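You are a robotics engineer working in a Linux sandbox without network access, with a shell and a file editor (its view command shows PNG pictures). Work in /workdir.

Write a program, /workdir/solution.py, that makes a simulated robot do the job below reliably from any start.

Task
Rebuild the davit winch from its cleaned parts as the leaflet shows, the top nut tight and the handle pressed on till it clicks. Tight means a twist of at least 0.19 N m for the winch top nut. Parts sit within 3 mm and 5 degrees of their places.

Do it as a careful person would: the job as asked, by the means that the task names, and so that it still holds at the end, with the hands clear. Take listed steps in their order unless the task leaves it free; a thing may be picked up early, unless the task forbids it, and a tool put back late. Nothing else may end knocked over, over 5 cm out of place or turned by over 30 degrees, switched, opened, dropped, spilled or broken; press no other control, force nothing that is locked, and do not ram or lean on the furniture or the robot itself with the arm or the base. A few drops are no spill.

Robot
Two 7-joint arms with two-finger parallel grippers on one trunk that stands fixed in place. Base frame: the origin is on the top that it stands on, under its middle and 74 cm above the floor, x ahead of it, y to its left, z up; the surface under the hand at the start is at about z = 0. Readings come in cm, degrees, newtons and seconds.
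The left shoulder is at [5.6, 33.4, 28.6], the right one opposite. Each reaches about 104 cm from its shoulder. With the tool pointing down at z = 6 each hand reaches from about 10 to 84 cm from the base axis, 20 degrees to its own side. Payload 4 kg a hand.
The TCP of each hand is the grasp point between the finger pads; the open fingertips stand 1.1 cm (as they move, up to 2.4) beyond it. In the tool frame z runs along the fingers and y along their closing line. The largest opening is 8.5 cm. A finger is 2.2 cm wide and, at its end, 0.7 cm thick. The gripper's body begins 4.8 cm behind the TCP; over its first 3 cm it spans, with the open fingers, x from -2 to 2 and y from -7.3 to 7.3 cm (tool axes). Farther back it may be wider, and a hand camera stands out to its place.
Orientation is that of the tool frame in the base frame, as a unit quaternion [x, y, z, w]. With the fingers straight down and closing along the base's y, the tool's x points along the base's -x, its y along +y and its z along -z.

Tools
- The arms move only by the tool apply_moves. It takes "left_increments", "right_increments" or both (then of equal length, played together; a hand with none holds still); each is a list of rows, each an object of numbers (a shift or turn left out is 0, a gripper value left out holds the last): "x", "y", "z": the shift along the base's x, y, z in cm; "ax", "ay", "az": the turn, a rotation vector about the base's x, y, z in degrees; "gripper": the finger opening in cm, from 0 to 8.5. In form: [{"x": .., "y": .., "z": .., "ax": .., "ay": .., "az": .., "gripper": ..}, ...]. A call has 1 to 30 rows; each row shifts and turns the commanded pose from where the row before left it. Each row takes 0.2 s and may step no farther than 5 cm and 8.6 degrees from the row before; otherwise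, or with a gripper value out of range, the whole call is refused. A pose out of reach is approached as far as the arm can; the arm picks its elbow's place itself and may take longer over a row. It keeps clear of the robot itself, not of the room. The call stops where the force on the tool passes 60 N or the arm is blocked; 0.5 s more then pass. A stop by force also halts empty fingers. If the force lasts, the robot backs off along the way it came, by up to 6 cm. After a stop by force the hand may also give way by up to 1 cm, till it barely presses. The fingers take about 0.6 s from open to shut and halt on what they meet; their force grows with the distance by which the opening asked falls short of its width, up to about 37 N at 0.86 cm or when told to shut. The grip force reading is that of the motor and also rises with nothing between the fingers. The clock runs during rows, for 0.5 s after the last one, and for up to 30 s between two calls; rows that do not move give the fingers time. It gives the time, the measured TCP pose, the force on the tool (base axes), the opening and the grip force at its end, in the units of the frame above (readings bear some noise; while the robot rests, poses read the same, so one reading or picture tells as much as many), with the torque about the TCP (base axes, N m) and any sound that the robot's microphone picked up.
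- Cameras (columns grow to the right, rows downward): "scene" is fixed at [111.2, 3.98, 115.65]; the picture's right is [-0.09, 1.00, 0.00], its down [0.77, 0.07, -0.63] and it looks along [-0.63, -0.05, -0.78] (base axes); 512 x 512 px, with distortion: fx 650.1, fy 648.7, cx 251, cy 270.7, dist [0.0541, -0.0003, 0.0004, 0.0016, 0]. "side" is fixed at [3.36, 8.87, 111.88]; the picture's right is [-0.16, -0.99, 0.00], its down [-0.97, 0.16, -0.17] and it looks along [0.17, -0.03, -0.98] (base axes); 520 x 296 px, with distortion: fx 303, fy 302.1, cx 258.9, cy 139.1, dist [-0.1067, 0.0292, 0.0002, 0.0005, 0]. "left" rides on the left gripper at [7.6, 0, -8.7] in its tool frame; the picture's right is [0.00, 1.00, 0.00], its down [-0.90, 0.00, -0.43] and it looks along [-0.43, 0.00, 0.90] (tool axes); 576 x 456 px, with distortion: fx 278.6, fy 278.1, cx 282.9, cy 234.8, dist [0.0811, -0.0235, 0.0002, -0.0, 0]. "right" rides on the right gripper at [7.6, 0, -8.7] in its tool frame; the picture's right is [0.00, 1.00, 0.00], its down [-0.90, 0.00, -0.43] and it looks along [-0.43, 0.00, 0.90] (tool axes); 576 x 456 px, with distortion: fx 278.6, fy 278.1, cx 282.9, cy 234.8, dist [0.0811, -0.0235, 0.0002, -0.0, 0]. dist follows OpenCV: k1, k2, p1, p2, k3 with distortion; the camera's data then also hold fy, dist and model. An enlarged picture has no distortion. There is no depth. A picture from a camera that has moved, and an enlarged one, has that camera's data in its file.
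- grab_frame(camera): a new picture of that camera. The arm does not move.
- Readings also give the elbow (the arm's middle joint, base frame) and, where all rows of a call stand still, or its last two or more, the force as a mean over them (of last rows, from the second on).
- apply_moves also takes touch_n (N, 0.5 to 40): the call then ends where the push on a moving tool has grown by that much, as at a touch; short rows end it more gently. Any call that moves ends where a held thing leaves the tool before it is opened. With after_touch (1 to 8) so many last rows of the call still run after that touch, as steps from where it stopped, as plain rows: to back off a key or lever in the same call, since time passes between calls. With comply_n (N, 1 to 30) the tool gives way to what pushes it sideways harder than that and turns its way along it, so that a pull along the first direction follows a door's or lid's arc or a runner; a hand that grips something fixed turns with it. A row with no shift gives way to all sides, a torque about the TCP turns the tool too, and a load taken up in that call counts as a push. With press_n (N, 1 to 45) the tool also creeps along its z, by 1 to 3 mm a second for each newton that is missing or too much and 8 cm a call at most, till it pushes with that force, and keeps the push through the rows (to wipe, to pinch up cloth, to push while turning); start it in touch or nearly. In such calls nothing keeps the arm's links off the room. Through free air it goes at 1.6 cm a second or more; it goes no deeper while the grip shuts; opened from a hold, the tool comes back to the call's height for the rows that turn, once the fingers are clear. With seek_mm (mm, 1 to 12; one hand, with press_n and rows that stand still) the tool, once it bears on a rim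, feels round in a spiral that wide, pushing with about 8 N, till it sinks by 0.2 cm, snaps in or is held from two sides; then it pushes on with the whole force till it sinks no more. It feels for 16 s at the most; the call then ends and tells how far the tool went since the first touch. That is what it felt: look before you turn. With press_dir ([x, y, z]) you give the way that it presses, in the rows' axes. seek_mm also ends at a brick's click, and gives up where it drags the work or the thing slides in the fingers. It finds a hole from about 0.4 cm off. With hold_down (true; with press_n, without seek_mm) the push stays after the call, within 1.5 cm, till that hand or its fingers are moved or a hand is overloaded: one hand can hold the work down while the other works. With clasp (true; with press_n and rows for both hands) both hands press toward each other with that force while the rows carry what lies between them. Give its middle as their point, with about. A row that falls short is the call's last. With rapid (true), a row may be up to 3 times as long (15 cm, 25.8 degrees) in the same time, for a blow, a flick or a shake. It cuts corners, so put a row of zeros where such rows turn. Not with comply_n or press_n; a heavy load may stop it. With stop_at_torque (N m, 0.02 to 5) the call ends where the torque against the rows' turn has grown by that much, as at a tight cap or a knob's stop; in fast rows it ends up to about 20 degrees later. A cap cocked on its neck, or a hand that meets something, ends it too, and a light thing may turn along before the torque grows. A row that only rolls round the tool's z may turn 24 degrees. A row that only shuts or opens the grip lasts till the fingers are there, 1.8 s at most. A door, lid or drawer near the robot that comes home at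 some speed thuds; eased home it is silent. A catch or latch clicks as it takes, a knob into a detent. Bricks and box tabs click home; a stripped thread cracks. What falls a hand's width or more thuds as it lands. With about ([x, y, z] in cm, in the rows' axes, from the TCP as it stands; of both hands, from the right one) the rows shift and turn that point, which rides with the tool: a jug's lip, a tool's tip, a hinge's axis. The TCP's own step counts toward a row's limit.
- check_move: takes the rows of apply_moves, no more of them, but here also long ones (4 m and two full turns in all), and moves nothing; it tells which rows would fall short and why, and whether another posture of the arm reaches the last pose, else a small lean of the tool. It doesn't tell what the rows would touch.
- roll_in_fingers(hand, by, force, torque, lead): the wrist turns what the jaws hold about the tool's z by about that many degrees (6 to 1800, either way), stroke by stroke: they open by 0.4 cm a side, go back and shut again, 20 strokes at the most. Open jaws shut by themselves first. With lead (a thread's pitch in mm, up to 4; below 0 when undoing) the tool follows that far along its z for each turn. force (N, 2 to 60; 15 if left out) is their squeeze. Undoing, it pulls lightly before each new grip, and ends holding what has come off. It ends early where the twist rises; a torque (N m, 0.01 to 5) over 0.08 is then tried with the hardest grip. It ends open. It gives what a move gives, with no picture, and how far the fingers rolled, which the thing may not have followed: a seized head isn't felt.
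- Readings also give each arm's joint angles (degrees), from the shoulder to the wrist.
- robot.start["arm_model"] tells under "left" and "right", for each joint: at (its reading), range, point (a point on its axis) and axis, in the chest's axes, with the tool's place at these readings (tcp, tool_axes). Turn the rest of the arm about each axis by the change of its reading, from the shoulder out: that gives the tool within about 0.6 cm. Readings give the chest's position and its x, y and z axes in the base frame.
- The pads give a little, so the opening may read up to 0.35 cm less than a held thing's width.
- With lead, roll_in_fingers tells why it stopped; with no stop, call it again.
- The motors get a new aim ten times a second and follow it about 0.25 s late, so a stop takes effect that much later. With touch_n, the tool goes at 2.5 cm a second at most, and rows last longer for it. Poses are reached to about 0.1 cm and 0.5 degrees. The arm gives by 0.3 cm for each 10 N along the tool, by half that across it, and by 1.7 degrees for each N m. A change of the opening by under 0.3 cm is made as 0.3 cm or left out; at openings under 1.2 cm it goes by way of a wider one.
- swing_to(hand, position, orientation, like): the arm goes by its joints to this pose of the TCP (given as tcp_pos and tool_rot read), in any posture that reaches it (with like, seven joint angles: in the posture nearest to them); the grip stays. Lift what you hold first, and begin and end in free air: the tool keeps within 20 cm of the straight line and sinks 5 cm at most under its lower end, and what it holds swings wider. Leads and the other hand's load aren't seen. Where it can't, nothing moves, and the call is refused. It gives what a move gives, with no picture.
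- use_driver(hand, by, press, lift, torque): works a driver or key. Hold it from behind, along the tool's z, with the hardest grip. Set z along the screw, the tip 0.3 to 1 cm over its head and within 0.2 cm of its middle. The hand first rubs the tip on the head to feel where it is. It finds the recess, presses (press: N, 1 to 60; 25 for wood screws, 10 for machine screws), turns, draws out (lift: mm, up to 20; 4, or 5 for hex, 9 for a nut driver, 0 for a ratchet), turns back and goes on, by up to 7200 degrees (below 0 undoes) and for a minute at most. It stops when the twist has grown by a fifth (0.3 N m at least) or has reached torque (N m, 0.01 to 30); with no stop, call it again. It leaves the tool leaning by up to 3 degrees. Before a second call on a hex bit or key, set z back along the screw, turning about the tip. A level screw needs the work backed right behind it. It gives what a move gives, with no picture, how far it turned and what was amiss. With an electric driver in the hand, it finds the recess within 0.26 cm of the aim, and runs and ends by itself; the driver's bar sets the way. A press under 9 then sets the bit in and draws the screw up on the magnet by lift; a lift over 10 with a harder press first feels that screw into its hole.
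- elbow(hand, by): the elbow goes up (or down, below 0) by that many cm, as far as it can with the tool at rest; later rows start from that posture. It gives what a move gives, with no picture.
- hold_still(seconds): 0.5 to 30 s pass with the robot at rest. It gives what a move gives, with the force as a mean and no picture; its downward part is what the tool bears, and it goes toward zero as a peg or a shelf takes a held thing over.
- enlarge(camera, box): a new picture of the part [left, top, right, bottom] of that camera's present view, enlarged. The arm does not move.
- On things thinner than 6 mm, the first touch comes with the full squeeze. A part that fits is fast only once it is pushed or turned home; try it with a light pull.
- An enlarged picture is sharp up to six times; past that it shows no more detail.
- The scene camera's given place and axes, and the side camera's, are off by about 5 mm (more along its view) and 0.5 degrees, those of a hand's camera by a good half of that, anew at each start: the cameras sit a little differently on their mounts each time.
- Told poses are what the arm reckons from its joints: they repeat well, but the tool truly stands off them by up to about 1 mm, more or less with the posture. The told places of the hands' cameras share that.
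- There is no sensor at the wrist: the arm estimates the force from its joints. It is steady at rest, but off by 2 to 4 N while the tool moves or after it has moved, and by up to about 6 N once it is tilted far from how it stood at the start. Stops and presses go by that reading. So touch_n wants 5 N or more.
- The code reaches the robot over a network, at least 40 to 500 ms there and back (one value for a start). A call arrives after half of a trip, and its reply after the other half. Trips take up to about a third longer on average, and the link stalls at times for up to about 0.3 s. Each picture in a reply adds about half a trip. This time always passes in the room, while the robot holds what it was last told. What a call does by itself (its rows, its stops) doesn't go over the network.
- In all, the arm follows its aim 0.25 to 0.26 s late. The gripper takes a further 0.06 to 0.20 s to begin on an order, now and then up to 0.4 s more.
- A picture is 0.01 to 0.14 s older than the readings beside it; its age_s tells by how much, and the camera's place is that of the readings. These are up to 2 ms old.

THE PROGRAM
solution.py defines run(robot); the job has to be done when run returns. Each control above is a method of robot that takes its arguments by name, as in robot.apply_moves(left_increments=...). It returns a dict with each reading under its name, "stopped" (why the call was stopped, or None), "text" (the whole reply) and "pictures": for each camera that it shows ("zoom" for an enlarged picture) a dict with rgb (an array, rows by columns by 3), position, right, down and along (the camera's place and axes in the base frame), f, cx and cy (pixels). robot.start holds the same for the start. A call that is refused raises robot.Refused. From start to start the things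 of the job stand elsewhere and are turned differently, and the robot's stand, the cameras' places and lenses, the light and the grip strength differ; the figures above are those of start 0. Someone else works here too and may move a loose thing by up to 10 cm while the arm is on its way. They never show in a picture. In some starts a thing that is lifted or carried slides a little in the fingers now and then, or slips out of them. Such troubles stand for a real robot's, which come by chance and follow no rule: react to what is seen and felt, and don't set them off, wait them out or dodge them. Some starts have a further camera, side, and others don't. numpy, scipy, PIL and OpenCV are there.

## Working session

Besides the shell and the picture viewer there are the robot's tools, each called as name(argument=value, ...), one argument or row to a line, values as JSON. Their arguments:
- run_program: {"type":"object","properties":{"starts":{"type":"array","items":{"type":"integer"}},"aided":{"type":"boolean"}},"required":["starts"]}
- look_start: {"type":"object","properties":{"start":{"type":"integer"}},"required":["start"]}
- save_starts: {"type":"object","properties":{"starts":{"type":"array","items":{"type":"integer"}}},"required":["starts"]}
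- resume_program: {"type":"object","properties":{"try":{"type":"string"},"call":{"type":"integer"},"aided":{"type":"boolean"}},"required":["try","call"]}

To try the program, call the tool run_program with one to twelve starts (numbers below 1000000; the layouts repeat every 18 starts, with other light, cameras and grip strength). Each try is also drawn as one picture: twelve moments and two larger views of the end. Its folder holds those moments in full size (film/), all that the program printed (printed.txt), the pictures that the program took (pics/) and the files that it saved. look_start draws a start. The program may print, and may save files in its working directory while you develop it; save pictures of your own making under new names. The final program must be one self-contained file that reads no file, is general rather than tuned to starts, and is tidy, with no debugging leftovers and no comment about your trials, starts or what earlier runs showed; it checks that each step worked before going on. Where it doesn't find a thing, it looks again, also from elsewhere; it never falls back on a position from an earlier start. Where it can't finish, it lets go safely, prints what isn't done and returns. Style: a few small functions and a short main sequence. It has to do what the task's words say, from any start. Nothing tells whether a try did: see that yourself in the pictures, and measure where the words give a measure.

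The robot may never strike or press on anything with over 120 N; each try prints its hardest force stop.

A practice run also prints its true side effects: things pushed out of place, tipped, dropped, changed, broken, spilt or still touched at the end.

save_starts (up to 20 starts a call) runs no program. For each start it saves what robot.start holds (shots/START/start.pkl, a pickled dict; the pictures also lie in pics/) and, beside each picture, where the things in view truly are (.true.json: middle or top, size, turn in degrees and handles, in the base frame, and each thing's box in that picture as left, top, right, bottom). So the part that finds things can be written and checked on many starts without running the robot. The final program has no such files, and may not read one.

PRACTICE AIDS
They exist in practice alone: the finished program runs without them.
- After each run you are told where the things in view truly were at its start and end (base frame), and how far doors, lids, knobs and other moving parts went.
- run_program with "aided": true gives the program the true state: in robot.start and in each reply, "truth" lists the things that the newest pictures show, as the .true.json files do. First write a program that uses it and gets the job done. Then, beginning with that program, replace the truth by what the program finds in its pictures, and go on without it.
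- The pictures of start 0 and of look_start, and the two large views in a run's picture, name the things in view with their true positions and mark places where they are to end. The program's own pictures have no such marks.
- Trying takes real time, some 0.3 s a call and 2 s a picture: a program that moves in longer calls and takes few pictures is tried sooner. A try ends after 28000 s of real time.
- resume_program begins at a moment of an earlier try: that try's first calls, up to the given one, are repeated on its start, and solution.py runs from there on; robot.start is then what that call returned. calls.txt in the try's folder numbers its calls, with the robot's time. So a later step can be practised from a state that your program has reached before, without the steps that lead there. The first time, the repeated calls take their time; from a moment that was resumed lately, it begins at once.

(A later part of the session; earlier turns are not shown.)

View /workdir/tmp/a.png

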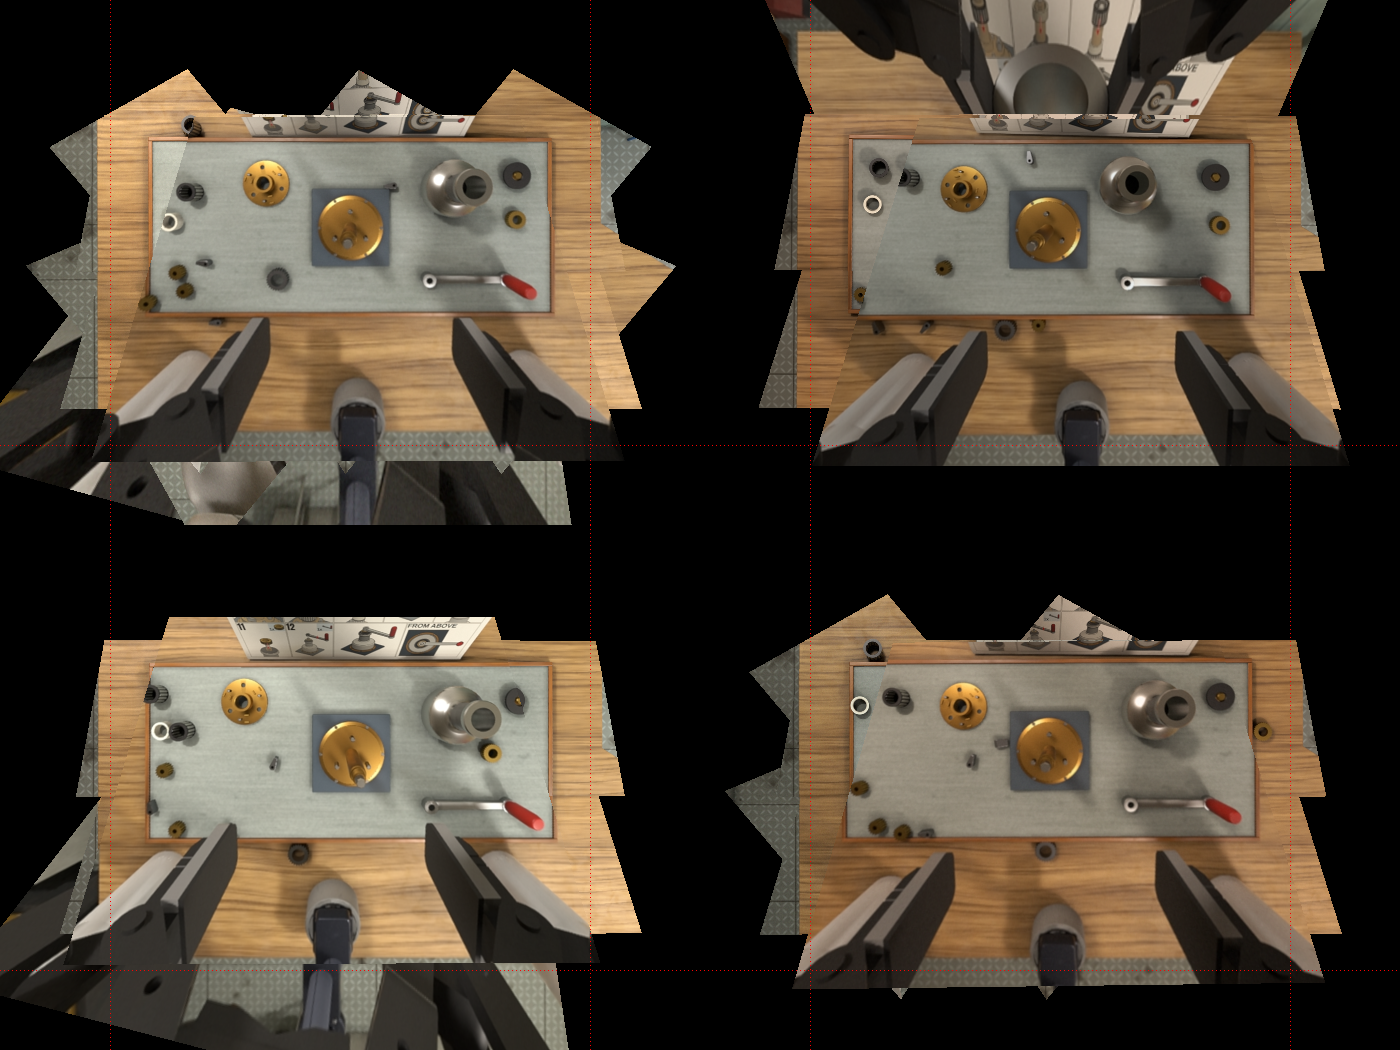

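```bash
cd /workdir && wc -l src/*.py && cat src/10_poses.py src/40_arms.py
```

```text
   90 src/10_poses.py
  180 src/20_shapes.py
   76 src/25_kinds.py
  207 src/30_views.py
  226 src/40_arms.py
   67 src/45_bench.py
  197 src/48_find.py
  202 src/50_plan.py
  219 src/60_handling.py
 1464 total
"""Rebuild the davit winch in the order of its leaflet.

Every part is found and measured by fitting its edges to pictures of the hand
cameras, which are first calibrated on the pedestal. Lengths are in cm, angles in
degrees and poses are 4 x 4 matrices. A part's origin is the foot of its bore.
"""
from contextlib import suppress
from dataclasses import dataclass, replace
from functools import cached_property
from itertools import product
from operator import itemgetter

import cv2
import numpy as np
from numpy.linalg import inv, norm
from scipy.optimize import least_squares
from scipy.spatial import cKDTree
from scipy.spatial.transform import Rotation


class Trouble(Exception):
    """A step did not work out."""


class Lost(Trouble):
    """A part has left the fingers."""


# ---------------------------------------------------------------- poses

def shift(x=0.0, y=0.0, z=0.0):
    pose = np.eye(4)
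    pose[:3, 3] = x, y, z
    return pose


def turn(x=0.0, y=0.0, z=0.0):
    """The turn by a rotation vector."""
    pose = np.eye(4)
    pose[:3, :3] = cv2.Rodrigues(np.radians([x, y, z]))[0]
    return pose


def apply(pose, points):
    return np.asarray(points, float) @ pose[:3, :3].T + pose[:3, 3]


def length(vectors):
    return np.sqrt(np.einsum("...i,...i", vectors, vectors))


def difference(start, end):
    """The shift and the rotation vector that lead from one pose to another."""
    spin = Rotation.from_matrix(end[:3, :3] @ start[:3, :3].T).as_rotvec(degrees=True)
    return np.r_[end[:3, 3] - start[:3, 3], spin]


def nudge(pose, step):
    """The pose after a shift and a turn about its own origin, both in base axes."""
    moved = turn(*step[3:]) @ pose
    moved[:3, 3] = pose[:3, 3] + step[:3]
    return moved


def at_height(pose, z):
    return shift(z=z - pose[2, 3]) @ pose


def lean_of(pose):
    return np.degrees(np.arccos(np.clip(pose[2, 2], -1, 1)))


def yaw_of(pose):
    return np.degrees(np.arctan2(-pose[0, 1], pose[1, 1]))


def wrap(angle):
    return (angle + 180) % 360 - 180


def tightness(room, ample):
    """A cost that rises from 0 where the room is ample to 1 where there is none."""
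    return np.maximum(0, 1 - room / ample) ** 2


def pointing(yaw, tilt):
    """The tool pointing down, its body tilted toward yaw with the camera uppermost."""
    return turn(z=yaw) @ turn(y=tilt + 180)


# ---------------------------------------------------------------- arms

CAMERA = np.array([7.6, 0, -8.7])
CAMERA_AXES = np.array([[0, 1, 0], [-0.903, 0, -0.43], [-0.43, 0, 0.903]])
CARRY, CARRY_OVER_HANDLE = 22.0, 29.0


@dataclass
class Load:
    """A part in the hand: its pose there, its width between the pads, and the tool's pose when it was taken."""
    part: Part
    pose: np.ndarray
    width: float
    origin: np.ndarray


class Arm:
    """One arm with its gripper and camera."""

    def __init__(self, robot, name):
        self.robot, self.name, self.side = robot, name, 1 if name == "left" else -1
        model = robot.start["arm_model"][name]
        joints = np.array(model["point"]) + robot.start["chest position"]
        self.shoulder = np.r_[joints[0, :2], joints[1, 2]]
        self.links = norm(joints[3] - joints[1]), norm(joints[5] - joints[3])
        self.wrist = norm(np.subtract(model["tcp"], model["point"][5]))
        self.lens = robot.start["pictures"][name]
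        self.mount, self.aim, self.load, self.clicked, self.carry = np.eye(4), np.eye(4), None, False, CARRY
        self.open_air = np.array([35, 16 * self.side, 50])
        self.read(robot.start)

    def read(self, reply):
        self.reply = reply
        self.pose = shift(*reply[self.name + "_tcp_pos"])
        self.pose[:3, :3] = Rotation.from_quat(reply[self.name + "_tool_rot"]).as_matrix()
        self.opening = reply[self.name + "_opening"]
        self.force = np.array(reply[self.name + "_contact_force"])
        self.joints = np.array(reply[self.name + "_joint angles"])

    def clearance(self, tool, elbows):
        """For each elbow place, how far the arm stays from the leaning trunk and from the arms' columns."""
        wrist, columns = apply(tool, (0, 0, -self.wrist)), self.shoulder[:2] * [(1, 1), (1, -1)]
        limbs = np.concatenate([np.linspace(elbows, wrist, 5), np.linspace(wrist, [apply(tool, (0, 0, -12))] * len(elbows), 4)])
        trunk = np.hypot(limbs[..., 0] + 0.27 * (limbs[..., 2] - 6), limbs[..., 1]) - 7
        hand = norm(apply(tool, HAND_CORNERS)[:, None, :2] - columns, axis=2).min() - 5.5
        return np.minimum(2 * trunk, norm(limbs[..., :2] - columns[1], axis=2) - 9.5).min(0).clip(None, hand)

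    def posture(self, *tools):
        """The strain of the easiest elbow place for all these tool poses, and the first one's joints."""
        upper, fore = self.links
        swivels = np.radians(np.arange(-60, 61, 15))[:, None]
        strain, sets = abs(swivels[:, 0]) * 0.5, []
        for tool in tools:
            span = tool[:3, 3] - self.wrist * tool[:3, 2] - self.shoulder
            length = norm(span)
            if not upper - fore < length < upper + fore:
                return np.inf, None
            bend = np.degrees(np.arccos((length ** 2 - upper ** 2 - fore ** 2) / (2 * upper * fore)))
            rise = np.arccos((upper ** 2 + length ** 2 - fore ** 2) / (2 * upper * length))
            ahead = span / length
            up = np.array([0, 0, 1]) - ahead[2] * ahead + (1e-6, 0, 0)
            out = (np.cos(swivels) * up + np.sin(swivels) * np.cross(up, ahead)) / norm(up)
            axis, bone = np.cross(out, ahead), np.cos(rise) * ahead + np.sin(rise) * out
            frame = np.stack([np.cross(axis, bone), axis, bone], axis=2)
            hand = (frame @ turn(y=bend)[:3, :3]).transpose(0, 2, 1) @ (tool @ turn(z=180))[:3, :3]
            joints = np.c_[euler(frame, 2, 90), np.full(len(frame), bend), euler(hand, 0, 125)]
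            joints *= (-self.side, 1, self.side, 1, self.side, 1, self.side)
            room = np.array([175, 126, 175, 145, 175, 117, 175]) - abs(joints)
            room[:, 3] = 2 * np.minimum(room[:, 3], bend - 15)
            upright = 180 - self.side * (self.wound_yaw(tool, joints[:, 6]) - self.bearing(self.turning_place(tool)))
            jump, gap = abs(joints - sets[0]).max(1) if sets else 0, self.clearance(tool, self.shoulder + upper * bone)
            strain = strain + 2 * tightness(room, 30).sum(1) + tightness(abs(joints[:, 5]), 35) + 5 * tightness(gap, 5)
            strain[(room.min(1) < 4) | (jump > 150) | (abs(upright) > 185) | (gap < 0)] = np.inf
            sets.append(joints)
        return strain.min(), sets[0][strain.argmin()]

    def rows(self, poses, step, angle=8.4):
        rows, start = [], self.pose
        for pose in poses:
            way = difference(start, pose)
            count = int(max(norm(way[:3]) / step, norm(way[3:]) / angle)) + 1
            rows += [dict(zip(("x", "y", "z", "ax", "ay", "az"), (way / count).tolist()))] * count
            start = pose
        return rows

    def play(self, rows, **options):
        self.read(self.robot.apply_moves(**{self.name + "_increments": rows}, **options))
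        log('    play', self.name, len(rows), options, self.reply['t'], self.pose[:3, 3], self.force, self.opening, self.reply['stopped'], self.reply.get('heard', ''))  # DEV
        self.clicked |= any(sound in self.reply.get("heard", "") for sound in ("snap", "click"))
        if self.load and (self.opening < 0.5 or "left the tool" in (self.reply["stopped"] or "")):
            raise Lost(f"the {self.load.part.kind.name} is not in the fingers")

    def move(self, *poses, step=4.5, **options):
        """Go straight through the poses; tell whether the last one was reached."""
        rows = self.rows(poses, step)
        for first in range(0, len(rows), 30):
            self.play(rows[first:first + 30], **options)
            if self.reply["stopped"]:
                return False
            if "out of reach" in self.reply["text"]:
                break
        miss = difference(self.pose, poses[-1])
        return norm(miss[:3]) < 0.7 and norm(miss[3:]) < 2.5

    def settle(self, pose):
        """Go to a pose close by as exactly as the arm can."""
        for _ in range(4):
            self.move(pose, step=1.5)
            miss = difference(self.pose, pose)
            if norm(miss[:2]) < 0.05 and norm(miss[3:]) < 0.5:
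                break

    def grip(self, opening):
        self.play([{"gripper": min(float(opening), 8.5)}])

    def raised(self, tool, more=0):
        """The pose lifted until the hand and its load clear all that stands on the tray."""
        hanging = self.load.pose[2, 3] if self.load else 0
        return at_height(tool, max(tool[2, 3], self.carry + more + max(0, hanging - 3)))

    def rise(self, more=0):
        if self.raised(self.pose, more)[2, 3] > self.pose[2, 3] + 1:
            self.move(self.raised(self.pose, more))

    def bearing(self, point):
        return np.degrees(np.arctan2(*(point - self.shoulder)[1::-1]))

    def wound_yaw(self, tool, last_joint):
        """The tool's yaw, counted in the turn that this angle of the last joint stands for."""
        rough = self.bearing(apply(tool, (0, 0, -self.wrist))) + self.side * (180 - last_joint)
        return rough + wrap(yaw_of(tool) - rough)

    def turning_place(self, tool):
        """The point in the open that is nearest to this pose."""
        return self.open_air + np.clip(self.raised(tool)[:3, 3] - self.open_air, (-9, -28, -28), (9, 28, 0))

    def routes(self, goal, joints):
        """Ways from here to the goal: up, across and down.

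        Long turns are made upright, in the open. A detour past the shoulder lets the arm bring its elbow round.
        """
        yaws = self.wound_yaw(self.pose, self.joints[6]), self.wound_yaw(goal, joints[6])
        start, end = self.raised(self.pose), self.raised(goal)
        if norm(difference(self.pose, goal)[[0, 1, 3, 4, 5]] * (10, 10, 1, 1, 1)) < 25:
            yield [at_height(self.pose, max(self.pose[2, 3], goal[2, 3])), goal]
        if abs(yaws[1] - yaws[0]) < 50:
            yield [start, end, goal]
        for first in self.turning_place(start), (23, 32 * self.side, 35), (24, 20 * self.side, 40), (25, 42 * self.side, 35):
            turning = np.linspace(*np.c_[(first, self.turning_place(end)), yaws], int(abs(yaws[1] - yaws[0]) / 40) + 2)
            yield [start, *[shift(x, y, z) @ pointing(yaw, 0) for x, y, z, yaw in turning], end, goal]

    def swing(self, goal, joints):
        """Go by the joints to a pose in free air; tell whether the arm found a way."""
        try:
            self.read(self.robot.swing_to(hand=self.name, position=goal[:3, 3].tolist(), like=joints.tolist(),
                                          orientation=Rotation.from_matrix(goal[:3, :3]).as_quat().tolist()))
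        except self.robot.Refused:
            return False
        return True

    def unwind(self):
        """Go out into the open, and there into an easy posture."""
        easy = shift(*self.open_air) @ pointing(150 * self.side, 0)
        self.move(shift(*self.open_air) @ pointing(yaw_of(self.pose), 0))
        self.swing(easy, self.posture(easy)[1])
        log('UNWIND', self.name, self.joints)  # DEV

    def travel(self, goal, *onward):
        """Go to a pose above the work, in a posture from which the onward poses can be reached.

        An empty hand that arrives with its wrist turned over is swung round at once: a loaded one seldom can be.
        """
        self.aim = (goal, *onward)[-1]
        strain, joints = self.posture(goal, *onward)
        for attempt in range(4 if strain < np.inf else 0):
            route = next((route for route in self.routes(goal, joints) if self.can_follow(*route, *onward)), None)
            if route and self.move(*route) and (self.load or attempt or abs(self.joints[4] - joints[4]) < 100):
                return
            if route and self.reply["stopped"]:
                break
            log('SHORT' if route else 'SWING', self.name, attempt, goal[:3, 3], self.joints, joints, self.robot.last.get('text', '')[:200])  # DEV
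            self.rise(6)
            if attempt < 3 and not self.swing(self.raised(goal, 6), joints):
                self.unwind()
        raise Trouble("the arm does not get there")

    def park(self):
        spot = shift(20, 78 * self.side, 36) @ pointing(180 * self.side, 0)
        if norm(difference(self.pose, spot)) > 5:
            self.travel(spot)

    def can_follow(self, *poses):
        try:
            return "fall short" not in self.robot.check_move(**{self.name + "_increments": self.rows(poses, 999, 999)})["text"]
        except self.robot.Refused:
            return False

    def rest(self):
        self.read(self.robot.hold_still(seconds=0.5))

    def look(self, point, width):
        """An enlarged picture of about that width around the point."""
        x, y, depth = CAMERA_AXES @ (apply(inv(self.pose), point) - CAMERA)
        lens, ray = self.lens, np.array([x, y]) / depth
        stretch = 1 + lens["dist"][0] * (ray @ ray) + lens["dist"][1] * (ray @ ray) ** 2
        size = np.array(lens["rgb"].shape[1::-1], float)
        half = size / 2 * np.clip(width / depth * lens["f"] / size[0], 1 / 6, 1)
        middle = np.clip(ray * stretch * lens["f"] + (lens["cx"], lens["cy"]), half, size - half)
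        reply = self.robot.enlarge(camera=self.name, box=[*(middle - half).tolist(), *(middle + half).tolist()])
        return View(self, reply["pictures"]["zoom"], point)


def euler(frames, which, limit):
    """Angles about z, y and z, on the branch that keeps one of them within the limit."""
    angles = np.degrees(np.c_[np.arctan2(frames[:, 1, 2], frames[:, 0, 2]), np.arccos(frames[:, 2, 2].clip(-1, 1)),
                              np.arctan2(frames[:, 2, 1], -frames[:, 2, 0])])
    return np.where(abs(angles[:, [which]]) > limit, wrap(angles * (1, -1, 1) + (180, 0, 180)), angles)


def viewpoint(point, distance, yaw, tilt, inward=5):
    """The tool pose that shows the point at that distance, so many degrees inward of the tool's z."""
    tool = pointing(yaw, tilt)
    ray = np.array([-np.sin(np.radians(inward)), 0, np.cos(np.radians(inward))])
    return shift(*(point - tool[:3, :3] @ (CAMERA + distance * ray))) @ tool
```

```bash
cd /workdir && cat src/45_bench.py src/48_find.py
```

```text
# ---------------------------------------------------------------- the bench

TRAY_TOP, LIKELY, SURE = 1.2, 0.4, 0.5
TRAY_RIM = Shape([solid for side in (1, -1) for solid in box((16.6 * side, 17.4 * side), (-40, 40), (-1.2, 0.6))
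                  + box((-17.4, 17.4), (39.15 * side, 40 * side), (-1.2, 0.6))], spacing=0.3)
PLATE_STAND = Shape(rod((1.7, 0), (1.7, 0.9), at=(10, -32)) + rod((0.6, 0.9), (0.6, 2), at=(10, -32)))
LEAFLET = Shape([solid for z in range(0, 30, 3) for solid in box((0, 0.1), (-21, 21), (z, z + 3))], plain=True,
                marks=[np.array([(0, -21, 0), (0, 21, 0), (0, 21, 29.7), (0, -21, 29.7)])], spacing=0.5)
COLUMN = Shape(rod(*[(5.3, z) for z in range(0, 34, 3)], sides=24), spacing=1)
TRUNK = Shape(rod(*[(3.2 if z > 12 else 5, z) for z in range(0, 34, 3)], sides=24), spacing=1)


class Bench:
    """The arms, and all that is known of the things on the table."""

    def __init__(self, robot):
        self.robot, self.arms = robot, [Arm(robot, "left"), Arm(robot, "right")]
        self.arm, self.base, self.leaflet, self.step, self.parts, self.failures = None, None, None, STEPS[0], [], []
        self.posts = [(TRUNK, shift(1.6) @ turn(y=-15))] + [(COLUMN, shift(*arm.shoulder[:2])) for arm in self.arms]

    def floor(self, points):
        """The height on which a part rests at these points: the next seat, the pedestal, the plate's stand, the tray or the table."""
        x, y, _ = apply(inv(self.base), points).T
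        (seat_x, seat_y, seat_z), radius = self.step.seat[:3, 3], np.hypot(x, y)
        levels = [(np.hypot(x - seat_x, y - seat_y) < 0.9, TRAY_TOP + seat_z), ((radius < 4.49) & (seat_z > 3.5), 5.05),
                  (radius < 5.46, 3.17), (np.maximum(abs(x), abs(y)) < 7.5, 2.03),
                  (np.hypot(x - 10, y + 32) < 1.7, 2.1), ((abs(x) < 17) & (abs(y) < 39.6), TRAY_TOP)]
        return np.select(*zip(*levels), 0.0)[()]

    def things(self, *without):
        """The shapes and poses of everything but these parts."""
        return [(PEDESTAL.shape, self.base), (TRAY_RIM, self.base), (LEAFLET, self.leaflet), *self.posts,
                *[(part.kind.shape, part.pose) for part in self.parts if part not in without]]

    def cloud(self, *without):
        return np.vstack([apply(pose, shape.cloud) for shape, pose in self.things(*without) + [(PLATE_STAND, self.base)]])

    def is_open(self, points):
        """Which of these points are over the table and not under the leaflet."""
        table, leaflet = apply(inv(self.base), points), apply(inv(self.leaflet), points)
        return (table[..., 0] > -40.5) & (abs(table[..., 1]) < 49.4) & ((leaflet[..., 0] < -2) | (abs(leaflet[..., 1]) > 22))

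    def has_room(self, part):
        """Whether the part can be there: in the open, not in the robot and not through the tray's rim."""
        return (self.is_open(part.middle) and not any(shape.encloses(apply(inv(pose), [part.middle])) for shape, pose in self.posts)
                and not part.kind.shape.encloses(apply(inv(part.pose) @ self.base, TRAY_RIM.cloud)))

    def loose(self, kind):
        return sorted((part for part in self.parts if part.kind is kind and not part.seated), key=lambda part: -part.support)

    def lacks(self, kind):
        return sum(step.kind is kind for step in STEPS) > sum(part.kind is kind and part.support > SURE for part in self.parts)

    def add(self, part):
        """Note a part, in the stead of any that was thought to fill the same space."""
        space = cKDTree(apply(part.pose, part.kind.shape.cloud))
        self.parts = [part] + [other for other in self.parts
                               if other.seated or space.query(apply(other.pose, other.kind.shape.cloud))[0].mean() > 0.8]

    def use(self, arm):
        """Move the other arm out of this one's way."""
        if arm is not self.arm:
            self.arms[arm is self.arms[0]].park()
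            self.arm = arm
        return arm


# ---------------------------------------------------------------- finding

RESTING = 1, 0.02, 0.3, 10


def spot_pedestal(view):
    """The pedestal's pose in this picture alone, where the camera may be nearer or farther than told."""
    shape, poses = PEDESTAL.shape, []
    for (_, guess), level in product(search(view, DECK, np.eye(4), 90, TRAY_TOP), (0, -0.8, 0.8)):
        middle = apply(guess, DECK.middle)
        pose = fit(view, shape, shift(*view.ground(view.project(middle), middle[2] + level) - middle) @ guess, (1, 1, 2, 3), 0.3)
        poses += [pose @ turn(z=yaw) for yaw in range(0, 360, 90)]
    view.cover([])
    pose = fit(view, shape, max(poses, key=lambda pose: support(view, shape, pose)), (1, 1, 2, 3))
    log('pedestal', difference(np.eye(4), pose), support(view, shape, pose))  # DEV
    if support(view, shape, pose) < SURE:
        raise Trouble("the pedestal is not to be seen")
    return pose


def calibrate(bench, arm):
    """Work out from three views of the pedestal where it stands, and how this camera sits on its hand."""
    middle, views = bench.base[:3, 3] + (0, 0, 5), []
    for yaw, tilt in (90, 30), (180, 0), (270, 0):
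        bench.use(arm).travel(viewpoint(middle, 29, yaw * arm.side, tilt, 22))
        arm.rest()
        views.append(arm.look(middle, 22))
    poses = [spot_pedestal(view) for view in views]
    marks = [(6, 0, 1), (-6, 0, 1), (0, 6, 1), (0, -6, 1), (0, 0, 15)]
    pixels = [view.project(apply(pose, marks)) for view, pose in zip(views, poses)]

    def misses(values):
        arm.mount = nudge(np.eye(4), values[:6])
        bench.base = shift(*values[6:8], TRAY_TOP) @ turn(z=values[8])
        return np.r_[np.ravel([view.project(apply(bench.base, marks)) for view in views]) - np.ravel(pixels), values[:6]]

    if abs(misses(least_squares(misses, np.r_[np.zeros(6), poses[0][:2, 3], yaw_of(poses[0])]).x)).max() > 4:
        raise Trouble("the views of the pedestal disagree")
    log('calib', arm.name, difference(np.eye(4), arm.mount), difference(np.eye(4), bench.base))  # DEV


def find_leaflet(bench, view):
    """Note where the leaflet stands behind the tray, so as to keep clear of it."""
    poses = [fit(view, LEAFLET, bench.base @ shift(18.55, y, -TRAY_TOP) @ turn(y=27), (1, 0.05, 1, 2), 0.7)
             for y in np.arange(-25, 25, 1.0)]
    bench.leaflet = max(poses, key=lambda pose: support(view, LEAFLET, pose))
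    log('leaflet', bench.leaflet[:3, 3], np.sort([support(view, LEAFLET, pose) for pose in poses])[-8:])  # DEV


def get_bearings(bench):
    """Find the pedestal and the leaflet, and calibrate both cameras."""
    arm = bench.use(bench.arms[1])
    for y, yaw in (0, -180), (-15, -150), (15, -210), (0, -120):
        try:
            point = np.array([42, y, TRAY_TOP])
            arm.travel(viewpoint(point, 45, yaw, 5))
            wide = arm.look(point, 75)
            bench.base = spot_pedestal(arm.look(point - (7, 0, 0), 50))
            calibrate(bench, arm)
            calibrate(bench, bench.arms[0])
            return find_leaflet(bench, wide)
        except Trouble:
            bench.use(arm)
    raise Trouble("the pedestal was not found")


def sighting(view, kind, guess, slack=RESTING, reach=0.2, trust=1.0):
    """The part fitted near the guess."""
    pose = fit(view, kind.shape, guess, slack, reach)
    return Part(kind, pose, trust * support(view, kind.shape, pose))


def surest(parts):
    return max(parts, key=lambda part: part.support)


def edge_length(view, part):
    return visible_edges(view, part.kind.shape, part.pose)[2].sum()


def foot_gap(bench, kind, pose):
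    """How far the part's lowest point is above what is under it."""
    corners = apply(pose, kind.shape.corners)
    foot = corners[corners[:, 2] < corners[:, 2].min() + 0.03].mean(0)
    return foot[2] - bench.floor(foot)


def grounded(bench, view, kind, pose):
    """The pose moved along the line of sight until the part rests on what is under it."""
    middle = apply(pose, kind.shape.middle)
    return shift(*view.ground(view.project(middle), middle[2] - foot_gap(bench, kind, pose)) - middle) @ pose


def jiggled(view, part):
    """Sightings of the part turned round or a little to one side, in case a shadow or a glint was taken for its edge."""
    steps = [shift(*polar(0.5, yaw_of(part.pose) + angle)) for angle in range(0, 360, 60)]
    steps.append(shift(*part.middle) @ turn(z=180) @ shift(*-part.middle))
    return [part] + [sighting(view, part.kind, step @ part.pose) for step in steps]


def leaning(bench, view, part, others):
    """Sightings of the part as leaning on one of the other things, or as lying on top of one."""
    kind, found = part.kind, []
    for axis in np.array([(0, 0), (1, 0), (-1, 0), (0, 1), (0, -1)]) * min(16, 90 / kind.shape.size[0]):
        tipped = shift(*part.middle) @ turn(*axis) @ shift(*-part.middle) @ part.pose
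        free = sighting(view, kind, tipped, (1, 0.5, 15, 10), 0.25, 0.75)
        found += [free] * int(foot_gap(bench, kind, free.pose) > 0.2)
        pose = grounded(bench, view, kind, free.pose)
        propped = others.query(apply(pose, kind.shape.cloud))[0].min() < 0.4
        found.append(sighting(view, kind, pose, (1, 0.03, 15, 10), 0.1, 0.9 if propped else 0.75))
    return found


def likeliest(view, kinds, level, near=None):
    """The likeliest parts on that level, in each way in which they can rest; the best one first."""
    guesses = [Part(kind, pose, score) for kind in kinds for rest, period in kind.rests
               for score, pose in search(view, kind.shape, rest, period, level, near)]
    return sorted(guesses, key=lambda guess: -guess.support)


def identify(bench, view, kinds, known=None):
    """The part of these kinds that explains the most edges round the picture's point, or None."""
    point, things, others = view.point, bench.things(known), cKDTree(bench.cloud(known))
    dump(bench, 'identify', point=point, kinds=[k.name for k in kinds], known=bench.parts.index(known) if known else None)  # DEV
    view.cover(things, decks=False)
    view.screen(things, circle(1.5, point[2] + 0.5, point, 12))
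    guesses = [replace(guess, pose=grounded(bench, view, guess.kind, guess.pose)) for guess in likeliest(view, kinds, bench.floor(point), point)]
    resting = [sighting(view, guess.kind, guess.pose) for guess in guesses + [known] * bool(known)]
    resting.sort(key=lambda part: (0.2 - part.support) * edge_length(view, part))
    standing = {part.kind: part for part in reversed(resting) if lean_of(part.pose) < 45}
    resting = [surest(jiggled(view, part)) for part in resting[:3]] + [part for part in standing.values() if part not in resting[:3]]
    found = [((seen.support - 0.2) * edge_length(view, part), seen)
             for part in resting for seen in [part] + leaning(bench, view, part, others) if bench.has_room(seen)]
    _, part = max(found, key=itemgetter(0), default=(0, None))
    log_found(bench, view, point, resting, found, part)  # DEV
    expected = part and known and norm(part.middle - known.middle) < 0.6
    return part if part and part.support > LIKELY - 0.1 * bool(expected) else None


def look_again(bench, arm, part):
    """Bring the part's pose up to date from close by."""
    seen = identify(bench, arm.look(part.middle, max(part.kind.shape.size) + 6), [part.kind], part)
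    if not seen:
        bench.parts.remove(part)
        raise Trouble(f"the {part.kind.name} is not where it should be")
    unmoved = norm(seen.middle - part.middle) < 0.6
    part.pose, part.support = seen.pose, max(seen.support, part.support * unmoved)


def scan(bench, arm, view, effort):
    """Bring what is known of the loose parts in this picture up to date. With more effort, fainter signs count."""
    def examine(point, kinds, width):
        part = identify(bench, arm.look(point, width), kinds)
        if part:
            bench.add(part)

    def cover(things):
        view.cover(things, decks=not effort)
        view.free &= bench.is_open(view.ground(np.dstack(np.meshgrid(*map(np.arange, view.size))), 0.7))

    least, tried = 0.1 * 0.8 ** min(effort, 4), []
    for part in [part for part in bench.parts if not part.seated and view.shows(part.middle[None])[0]]:
        if sighting(view, part.kind, part.pose, (0.2, 0.1, 1, 5), 0.1).support < (0.25 if part.support > SURE else LIKELY):
            bench.parts.remove(part)
    for kind in filter(bench.lacks, BIG_KINDS):
        cover(bench.things())
        for guess in likeliest(view, [kind], TRAY_TOP)[:1 + bool(effort)]:
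            if guess.support > 1.5 * least and bench.lacks(kind):
                examine(guess.middle, [kind], max(kind.shape.size) + 8)
    while len(tried) < 14 and any(map(bench.lacks, SMALL_KINDS)):
        cover([thing for thing in bench.things() if thing[0] is not TRAY_RIM] + tried)
        pixel, share = busiest(view)
        if share < least:
            break
        point = view.ground(pixel, TRAY_TOP + 1)
        examine(view.ground(pixel, bench.floor(point) + 1), SMALL_KINDS, 11)
        tried.append((SMALL_GEAR.shape, shift(*point[:2], TRAY_TOP)))


def survey(bench, wanted, near, effort=0):
    """Look over the table, beginning near that point, until no part of the wanted kinds is lacking.

    With more effort the views come from other sides, and take in the table behind the arms.
    """
    cells = [(apply(bench.base, (x, y, 0)), (180, 130, 230)[effort % 3], tilt)
             for x, tilt in ((9, 5), (-15, -10)) for y in (31, 0, -31)]
    cells += [(arm.shoulder * (0.5, 1, 0), 90, 35) for arm in bench.arms if effort]
    for point, yaw, tilt in sorted(cells, key=lambda cell: norm(cell[0] - near)):
        if not any(map(bench.lacks, wanted)):
            break
        across = point[1] - bench.base[1, 3]
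        arm = bench.use(bench.arm if abs(across) < 15 else bench.arms[int(across < 0)])
        arm.travel(viewpoint(point, 40, yaw * arm.side, tilt))
        arm.rest()
        scan(bench, arm, arm.look(point, 41 + 10 * (effort > 1)), effort)
```

```bash
cd /workdir && cat src/50_plan.py
```

```text
# ---------------------------------------------------------------- planning

PLAY, STEEPEST, HOVER = 0.75, 63, shift(z=6)


@dataclass
class Hold:
    """A way to hold a part: one of its equal poses, the tool's pose, the width between the pads, and a cost."""
    pose: np.ndarray
    tool: np.ndarray
    width: float
    cost: float


@dataclass
class Plan:
    """Which arm is to bring a part to which pose, and whether that is its seat. With an infinite cost, there is no way."""
    cost: float = np.inf
    arm: Arm = None
    part: Part = None
    hold: Hold = None
    goal: np.ndarray = None
    direct: bool = False

    @property
    def grasp(self):
        return inv(self.hold.pose) @ self.hold.tool


def pads_at(point, width, tilt):
    """The tilted tool that has the lowest point of its pads at this point when they hold that width."""
    return shift(*point) @ pointing(0, tilt) @ shift(1.1 * np.sign(tilt), 0, -finger_reach(width))


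def firm_holds(kind, pose):
    """The ways to hold a standing part for fitting it."""
    x, y, z = kind.grip
    yaws = kind.yaws or np.arange(0, 360, kind.period if 0 < kind.period < 30 else 15)
    return [Hold(pose, pose @ shift(x, y) @ turn(z=yaw) @ pads_at((back, 0, z + up), kind.width, tilt), kind.width, tilt / 120 + back + 9 * up)
            for yaw, tilt, back, up in product(yaws, kind.tilts, (0, 0.3), {0, max(0, 0.08 - z)})]


def righting_holds(kind, pose, floor):
    """The ways to hold a lying part so that it can be stood up. The handle is held by its knob."""
    point, width = ((15, 0, 3.5), 2.52) if kind is HANDLE else (np.subtract(kind.grip, (0, 0, 0.15)), kind.width)
    depth = min(0.4, apply(pose, (*point[:2], kind.shape.middle[2]))[2] - floor - 0.53)
    poses = [pose] if kind is HANDLE else [pose, pose @ shift(z=kind.shape.size[2]) @ turn(x=180)]
    return [Hold(pose, pose @ shift(*point - depth * pose[2, :3]) @ turn(z=np.angle(pose[2, :2] @ (1, 1j), deg=True))
                 @ pads_at((0, 0, 0), width, 80), width, 0) for pose in poses]


def bites(tips, offsets, points):
    """How far the pads reach over the face or line that these points span, for each offset of the fingertips along x."""
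    local = apply(inv(tips), np.vstack(np.linspace(points.mean(0), points, 3)) - offsets[:, None, None] * (1, 0, 0))
    return np.minimum(1.1 - abs(local[..., 0]), -local[..., 2]).max(1)


def rough_holds(kind, pose, floor):
    """The ways to pinch a part just as it lies, good enough to carry it. One on its side is best taken square."""
    core = apply(pose, np.vstack(kind.core[0]) if kind.core else kind.shape.corners)
    widths, holds = np.array([np.ptp(core[:, :2] @ polar(1, yaw + 90)) for yaw in range(180)]), []
    for yaw in widths.argmin() + np.arange(0, 360, 15):
        width, points = widths[yaw % 180], apply(turn(z=-yaw), core)
        middle = (points.min(0) + points.max(0)) / 2
        sides = [points[side * (points - middle)[:, 1] > width / 2 - 0.05] for side in (1, -1)]
        skew = max(0, max(side[:, 0].min() for side in sides) - min(side[:, 0].max() for side in sides)) / width
        cornered = lean_of(pose) > 45 and width > widths[np.arange(yaw - 20, yaw + 21) % 180].min() + 0.12
        for tilt, depth in product((0, 12, -12, 26, -26, 38, 52), (0.45, 0.1) if skew < 0.5 else ()):
            height = max(middle[2] - depth, floor + min(0.2, kind.shape.size[2] / 5)) + 1.1 * abs(np.sin(np.radians(tilt)))
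            tips, offsets = shift(*middle[:2], height) @ pointing(0, tilt), np.arange(-3, 3, 0.05)
            bite = np.minimum(*(bites(tips, offsets, side) for side in sides))
            good = np.flatnonzero(bite > 0.2)
            for index in np.unique(np.percentile(good, (0, 25, 50, 75, 100)).astype(int)) if len(good) else []:
                tool = turn(z=yaw) @ shift(offsets[index]) @ tips @ shift(z=-finger_reach(width))
                holds.append(Hold(pose, tool, width, 5 * skew + 6 * cornered + abs(tilt) / 60 + 3 * tightness(bite[index], 1.1)))
    return holds


def placing(kind, target, grasp):
    """The tool's pose that sets a part on the target; one that is held from its side comes down on an edge."""
    tool = target @ grasp
    if 180 - lean_of(tool) < STEEPEST:
        return tool
    tool = shift(*tool[:3, 3]) @ pointing(yaw_of(tool), STEEPEST)
    return shift(z=target[2, 3] - apply(tool @ inv(grasp), kind.shape.corners)[:, 2].min()) @ tool


class Planner:
    """Works out how one part can be moved among all the other things, but for those that are taken to be gone."""

    def __init__(self, bench, part, gone=()):
        self.bench, self.part, self.kind = bench, part, part.kind
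        self.cloud, self.efforts = bench.cloud(part, *gone), {}
        step = next((step for step in STEPS[STEPS.index(bench.step):] if step.kind is part.kind), bench.step)
        self.goal = bench.base @ shift(z=step.short) @ step.seat

    def crowding(self, tool, grasp, width):
        """How near the hand comes to things while its fingers close on that width; infinite if it hits them."""
        spans = np.sort([*finger_boxes(width), *finger_boxes(width + PLAY), *HAND_BOXES], axis=2)
        fingers = np.arange(len(spans)) < len(spans) - len(HAND_BOXES)
        corners = apply(tool, [corner for span in spans for corner in product(*span)])
        heights = (corners[:, 2] - self.bench.floor(corners)).reshape(-1, 8).min(1)
        own = apply(inv(grasp), self.kind.shape.cloud)
        near = np.vstack([apply(inv(tool), self.cloud), own[abs(own[:, 1]) > width / 2 + 0.3]])
        near = near[((near > spans[..., 0].min(0) - 2) & (near < spans[..., 1].max(0) + 2)).all(1), None]
        outside = np.maximum(spans[..., 0] - near, near - spans[..., 1]).clip(0)
        gaps = np.minimum(np.sqrt((outside ** 2).sum(2).min(0, initial=99)), heights + 0.1)
        tight, close = gaps[fingers].min(), gaps[~fingers].min()
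        if tight < 0.1 or close < 0.4:
            return np.inf
        return 4 * tightness(tight, 0.6) + 3 * tightness(close, 2)

    def effort(self, arm, tool, hold):
        key = arm, *tool.round(2).ravel()
        if key not in self.efforts:
            strain = arm.posture(tool, at_height(tool, max(arm.carry, tool[2, 3] + 8)))[0]
            failures = sum(other is arm and norm(difference(tool, failed) * (5, 5, 5, 1, 1, 1)) < 20 for other, failed in self.bench.failures)
            strain += (0, 3, 6, np.inf)[min(failures, 3)]
            self.efforts[key] = strain + (strain < np.inf and self.crowding(tool, inv(hold.pose) @ hold.tool, hold.width))
        return self.efforts[key]

    def easiest(self, holds, targets):
        """The easiest plan with one of these holds that ends on one of the targets, each given with a further cost."""
        picks = [(self.effort(arm, hold.tool, hold) + hold.cost + 0.5 * (arm is not self.bench.arm)
                  + min(1, norm(difference(arm.pose, HOVER @ hold.tool)) / 30), arm, hold)
                 for arm, hold in product(self.bench.arms, holds if targets else [])]
        best = Plan()
        for (cost, arm, hold), (target, further) in product(sorted(picks, key=itemgetter(0)), targets):
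            if cost + further < best.cost:
                grasp = inv(hold.pose) @ hold.tool
                place = placing(self.kind, target, grasp)
                total = cost + further + self.effort(arm, place, hold) + abs(wrap(yaw_of(place) - yaw_of(hold.tool))) / 360
                if total < best.cost:
                    best = Plan(total, arm, self.part, hold, place @ inv(grasp))
        return best

    def to_seat(self, pose=None):
        """A plan that takes the part straight to its seat, from where it is or from that pose."""
        pose = self.part.pose if pose is None else pose
        seats = [(self.goal @ turn(z=yaw), 0) for yaw in np.arange(0, 360, self.kind.period or 15)]
        return replace(self.easiest(firm_holds(self.kind, pose) if lean_of(pose) < 45 else [], seats), direct=True)

    def to_free_place(self, holds, rest):
        """A plan that leaves the part resting in this way on a free place, from which it can be fitted once it stands."""
        shape, others, plan = self.kind.shape, cKDTree(self.cloud[:, :2]), Plan()
        spots = [self.bench.base @ shift(x, y) for x in range(-10, 13, 2) for y in range(-32, 33, 2)]
        spots.sort(key=lambda spot: 0.04 * abs(norm(spot[:3, 3] - self.part.middle) - 8)
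                   - min(6 + shape.size[0] / 2, others.query(spot[:2, 3])[0]))
        standing, detour = (rest, 1) if lean_of(rest) < 45 else (np.eye(4), 12)
        for spot in spots[:60:10]:
            places = [spot @ turn(z=yaw) for yaw in range(0, 360, 30)]
            onward = [detour + self.to_seat(place @ standing).cost for place in places[:12 if self.kind.yaws else 1]]
            plan = self.easiest(holds, [(place @ rest, cost) for place, cost in zip(places, onward * 12)
                                        if others.query(apply(place @ rest, shape.cloud)[:, :2])[0].min() > 1.2])
            if plan.arm:
                break
        return plan

    def upright(self):
        """A plan that stands a lying part up."""
        kind, pose = self.kind, self.part.pose
        if lean_of(pose) < 45:
            return Plan()
        return self.to_free_place(righting_holds(kind, pose, self.bench.floor(self.part.middle)), shift(*-kind.shape.middle[:2]))

    def aside(self):
        """A plan that carries the part to a free place just as it lies."""
        kind, pose, middle = self.kind, self.part.pose, self.part.middle
        rest = shift(*-middle[:2], -apply(pose, kind.shape.corners)[:, 2].min()) @ pose
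        return self.to_free_place(rough_holds(kind, pose, self.bench.floor(middle)), rest)


def best_plan(bench, parts, gone=()):
    """The best plan for one of these parts: straight to its seat, or else by way of a free place."""
    best, planners = Plan(), [Planner(bench, part, gone) for part in parts]
    for way, enough in (Planner.to_seat, 8), (Planner.upright, 14), (Planner.aside, np.inf):
        for planner in planners:
            plan = way(planner)
            plan.cost += 5 * (planner.part.support < SURE)
            best = min(best, plan, key=lambda plan: plan.cost)
        if best.cost < enough:
            break
    return best


def choose(bench):
    """The best plan for the next part, or else one that takes another part out of its way."""
    kind = bench.step.kind
    parts, seat = bench.loose(kind), apply(bench.base @ bench.step.seat, (0, 0, 0))
    wanted = cKDTree([seat] + [part.middle for part in parts])
    others = sorted((part for part in bench.parts if not part.seated and part.kind is not kind),
                    key=lambda part: wanted.query(part.middle)[0] - part.kind.shape.size[2])
    for count in range(min(5, len(others)) + 1):
        plan = best_plan(bench, parts, others[:count])
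        if plan.arm and count:
            plan = Planner(bench, others[count - 1]).aside()
        if plan.arm:
            return plan
    bench.parts = [part for part in bench.parts if part not in parts]
    raise Trouble(f"no {kind.name} is within reach")
```

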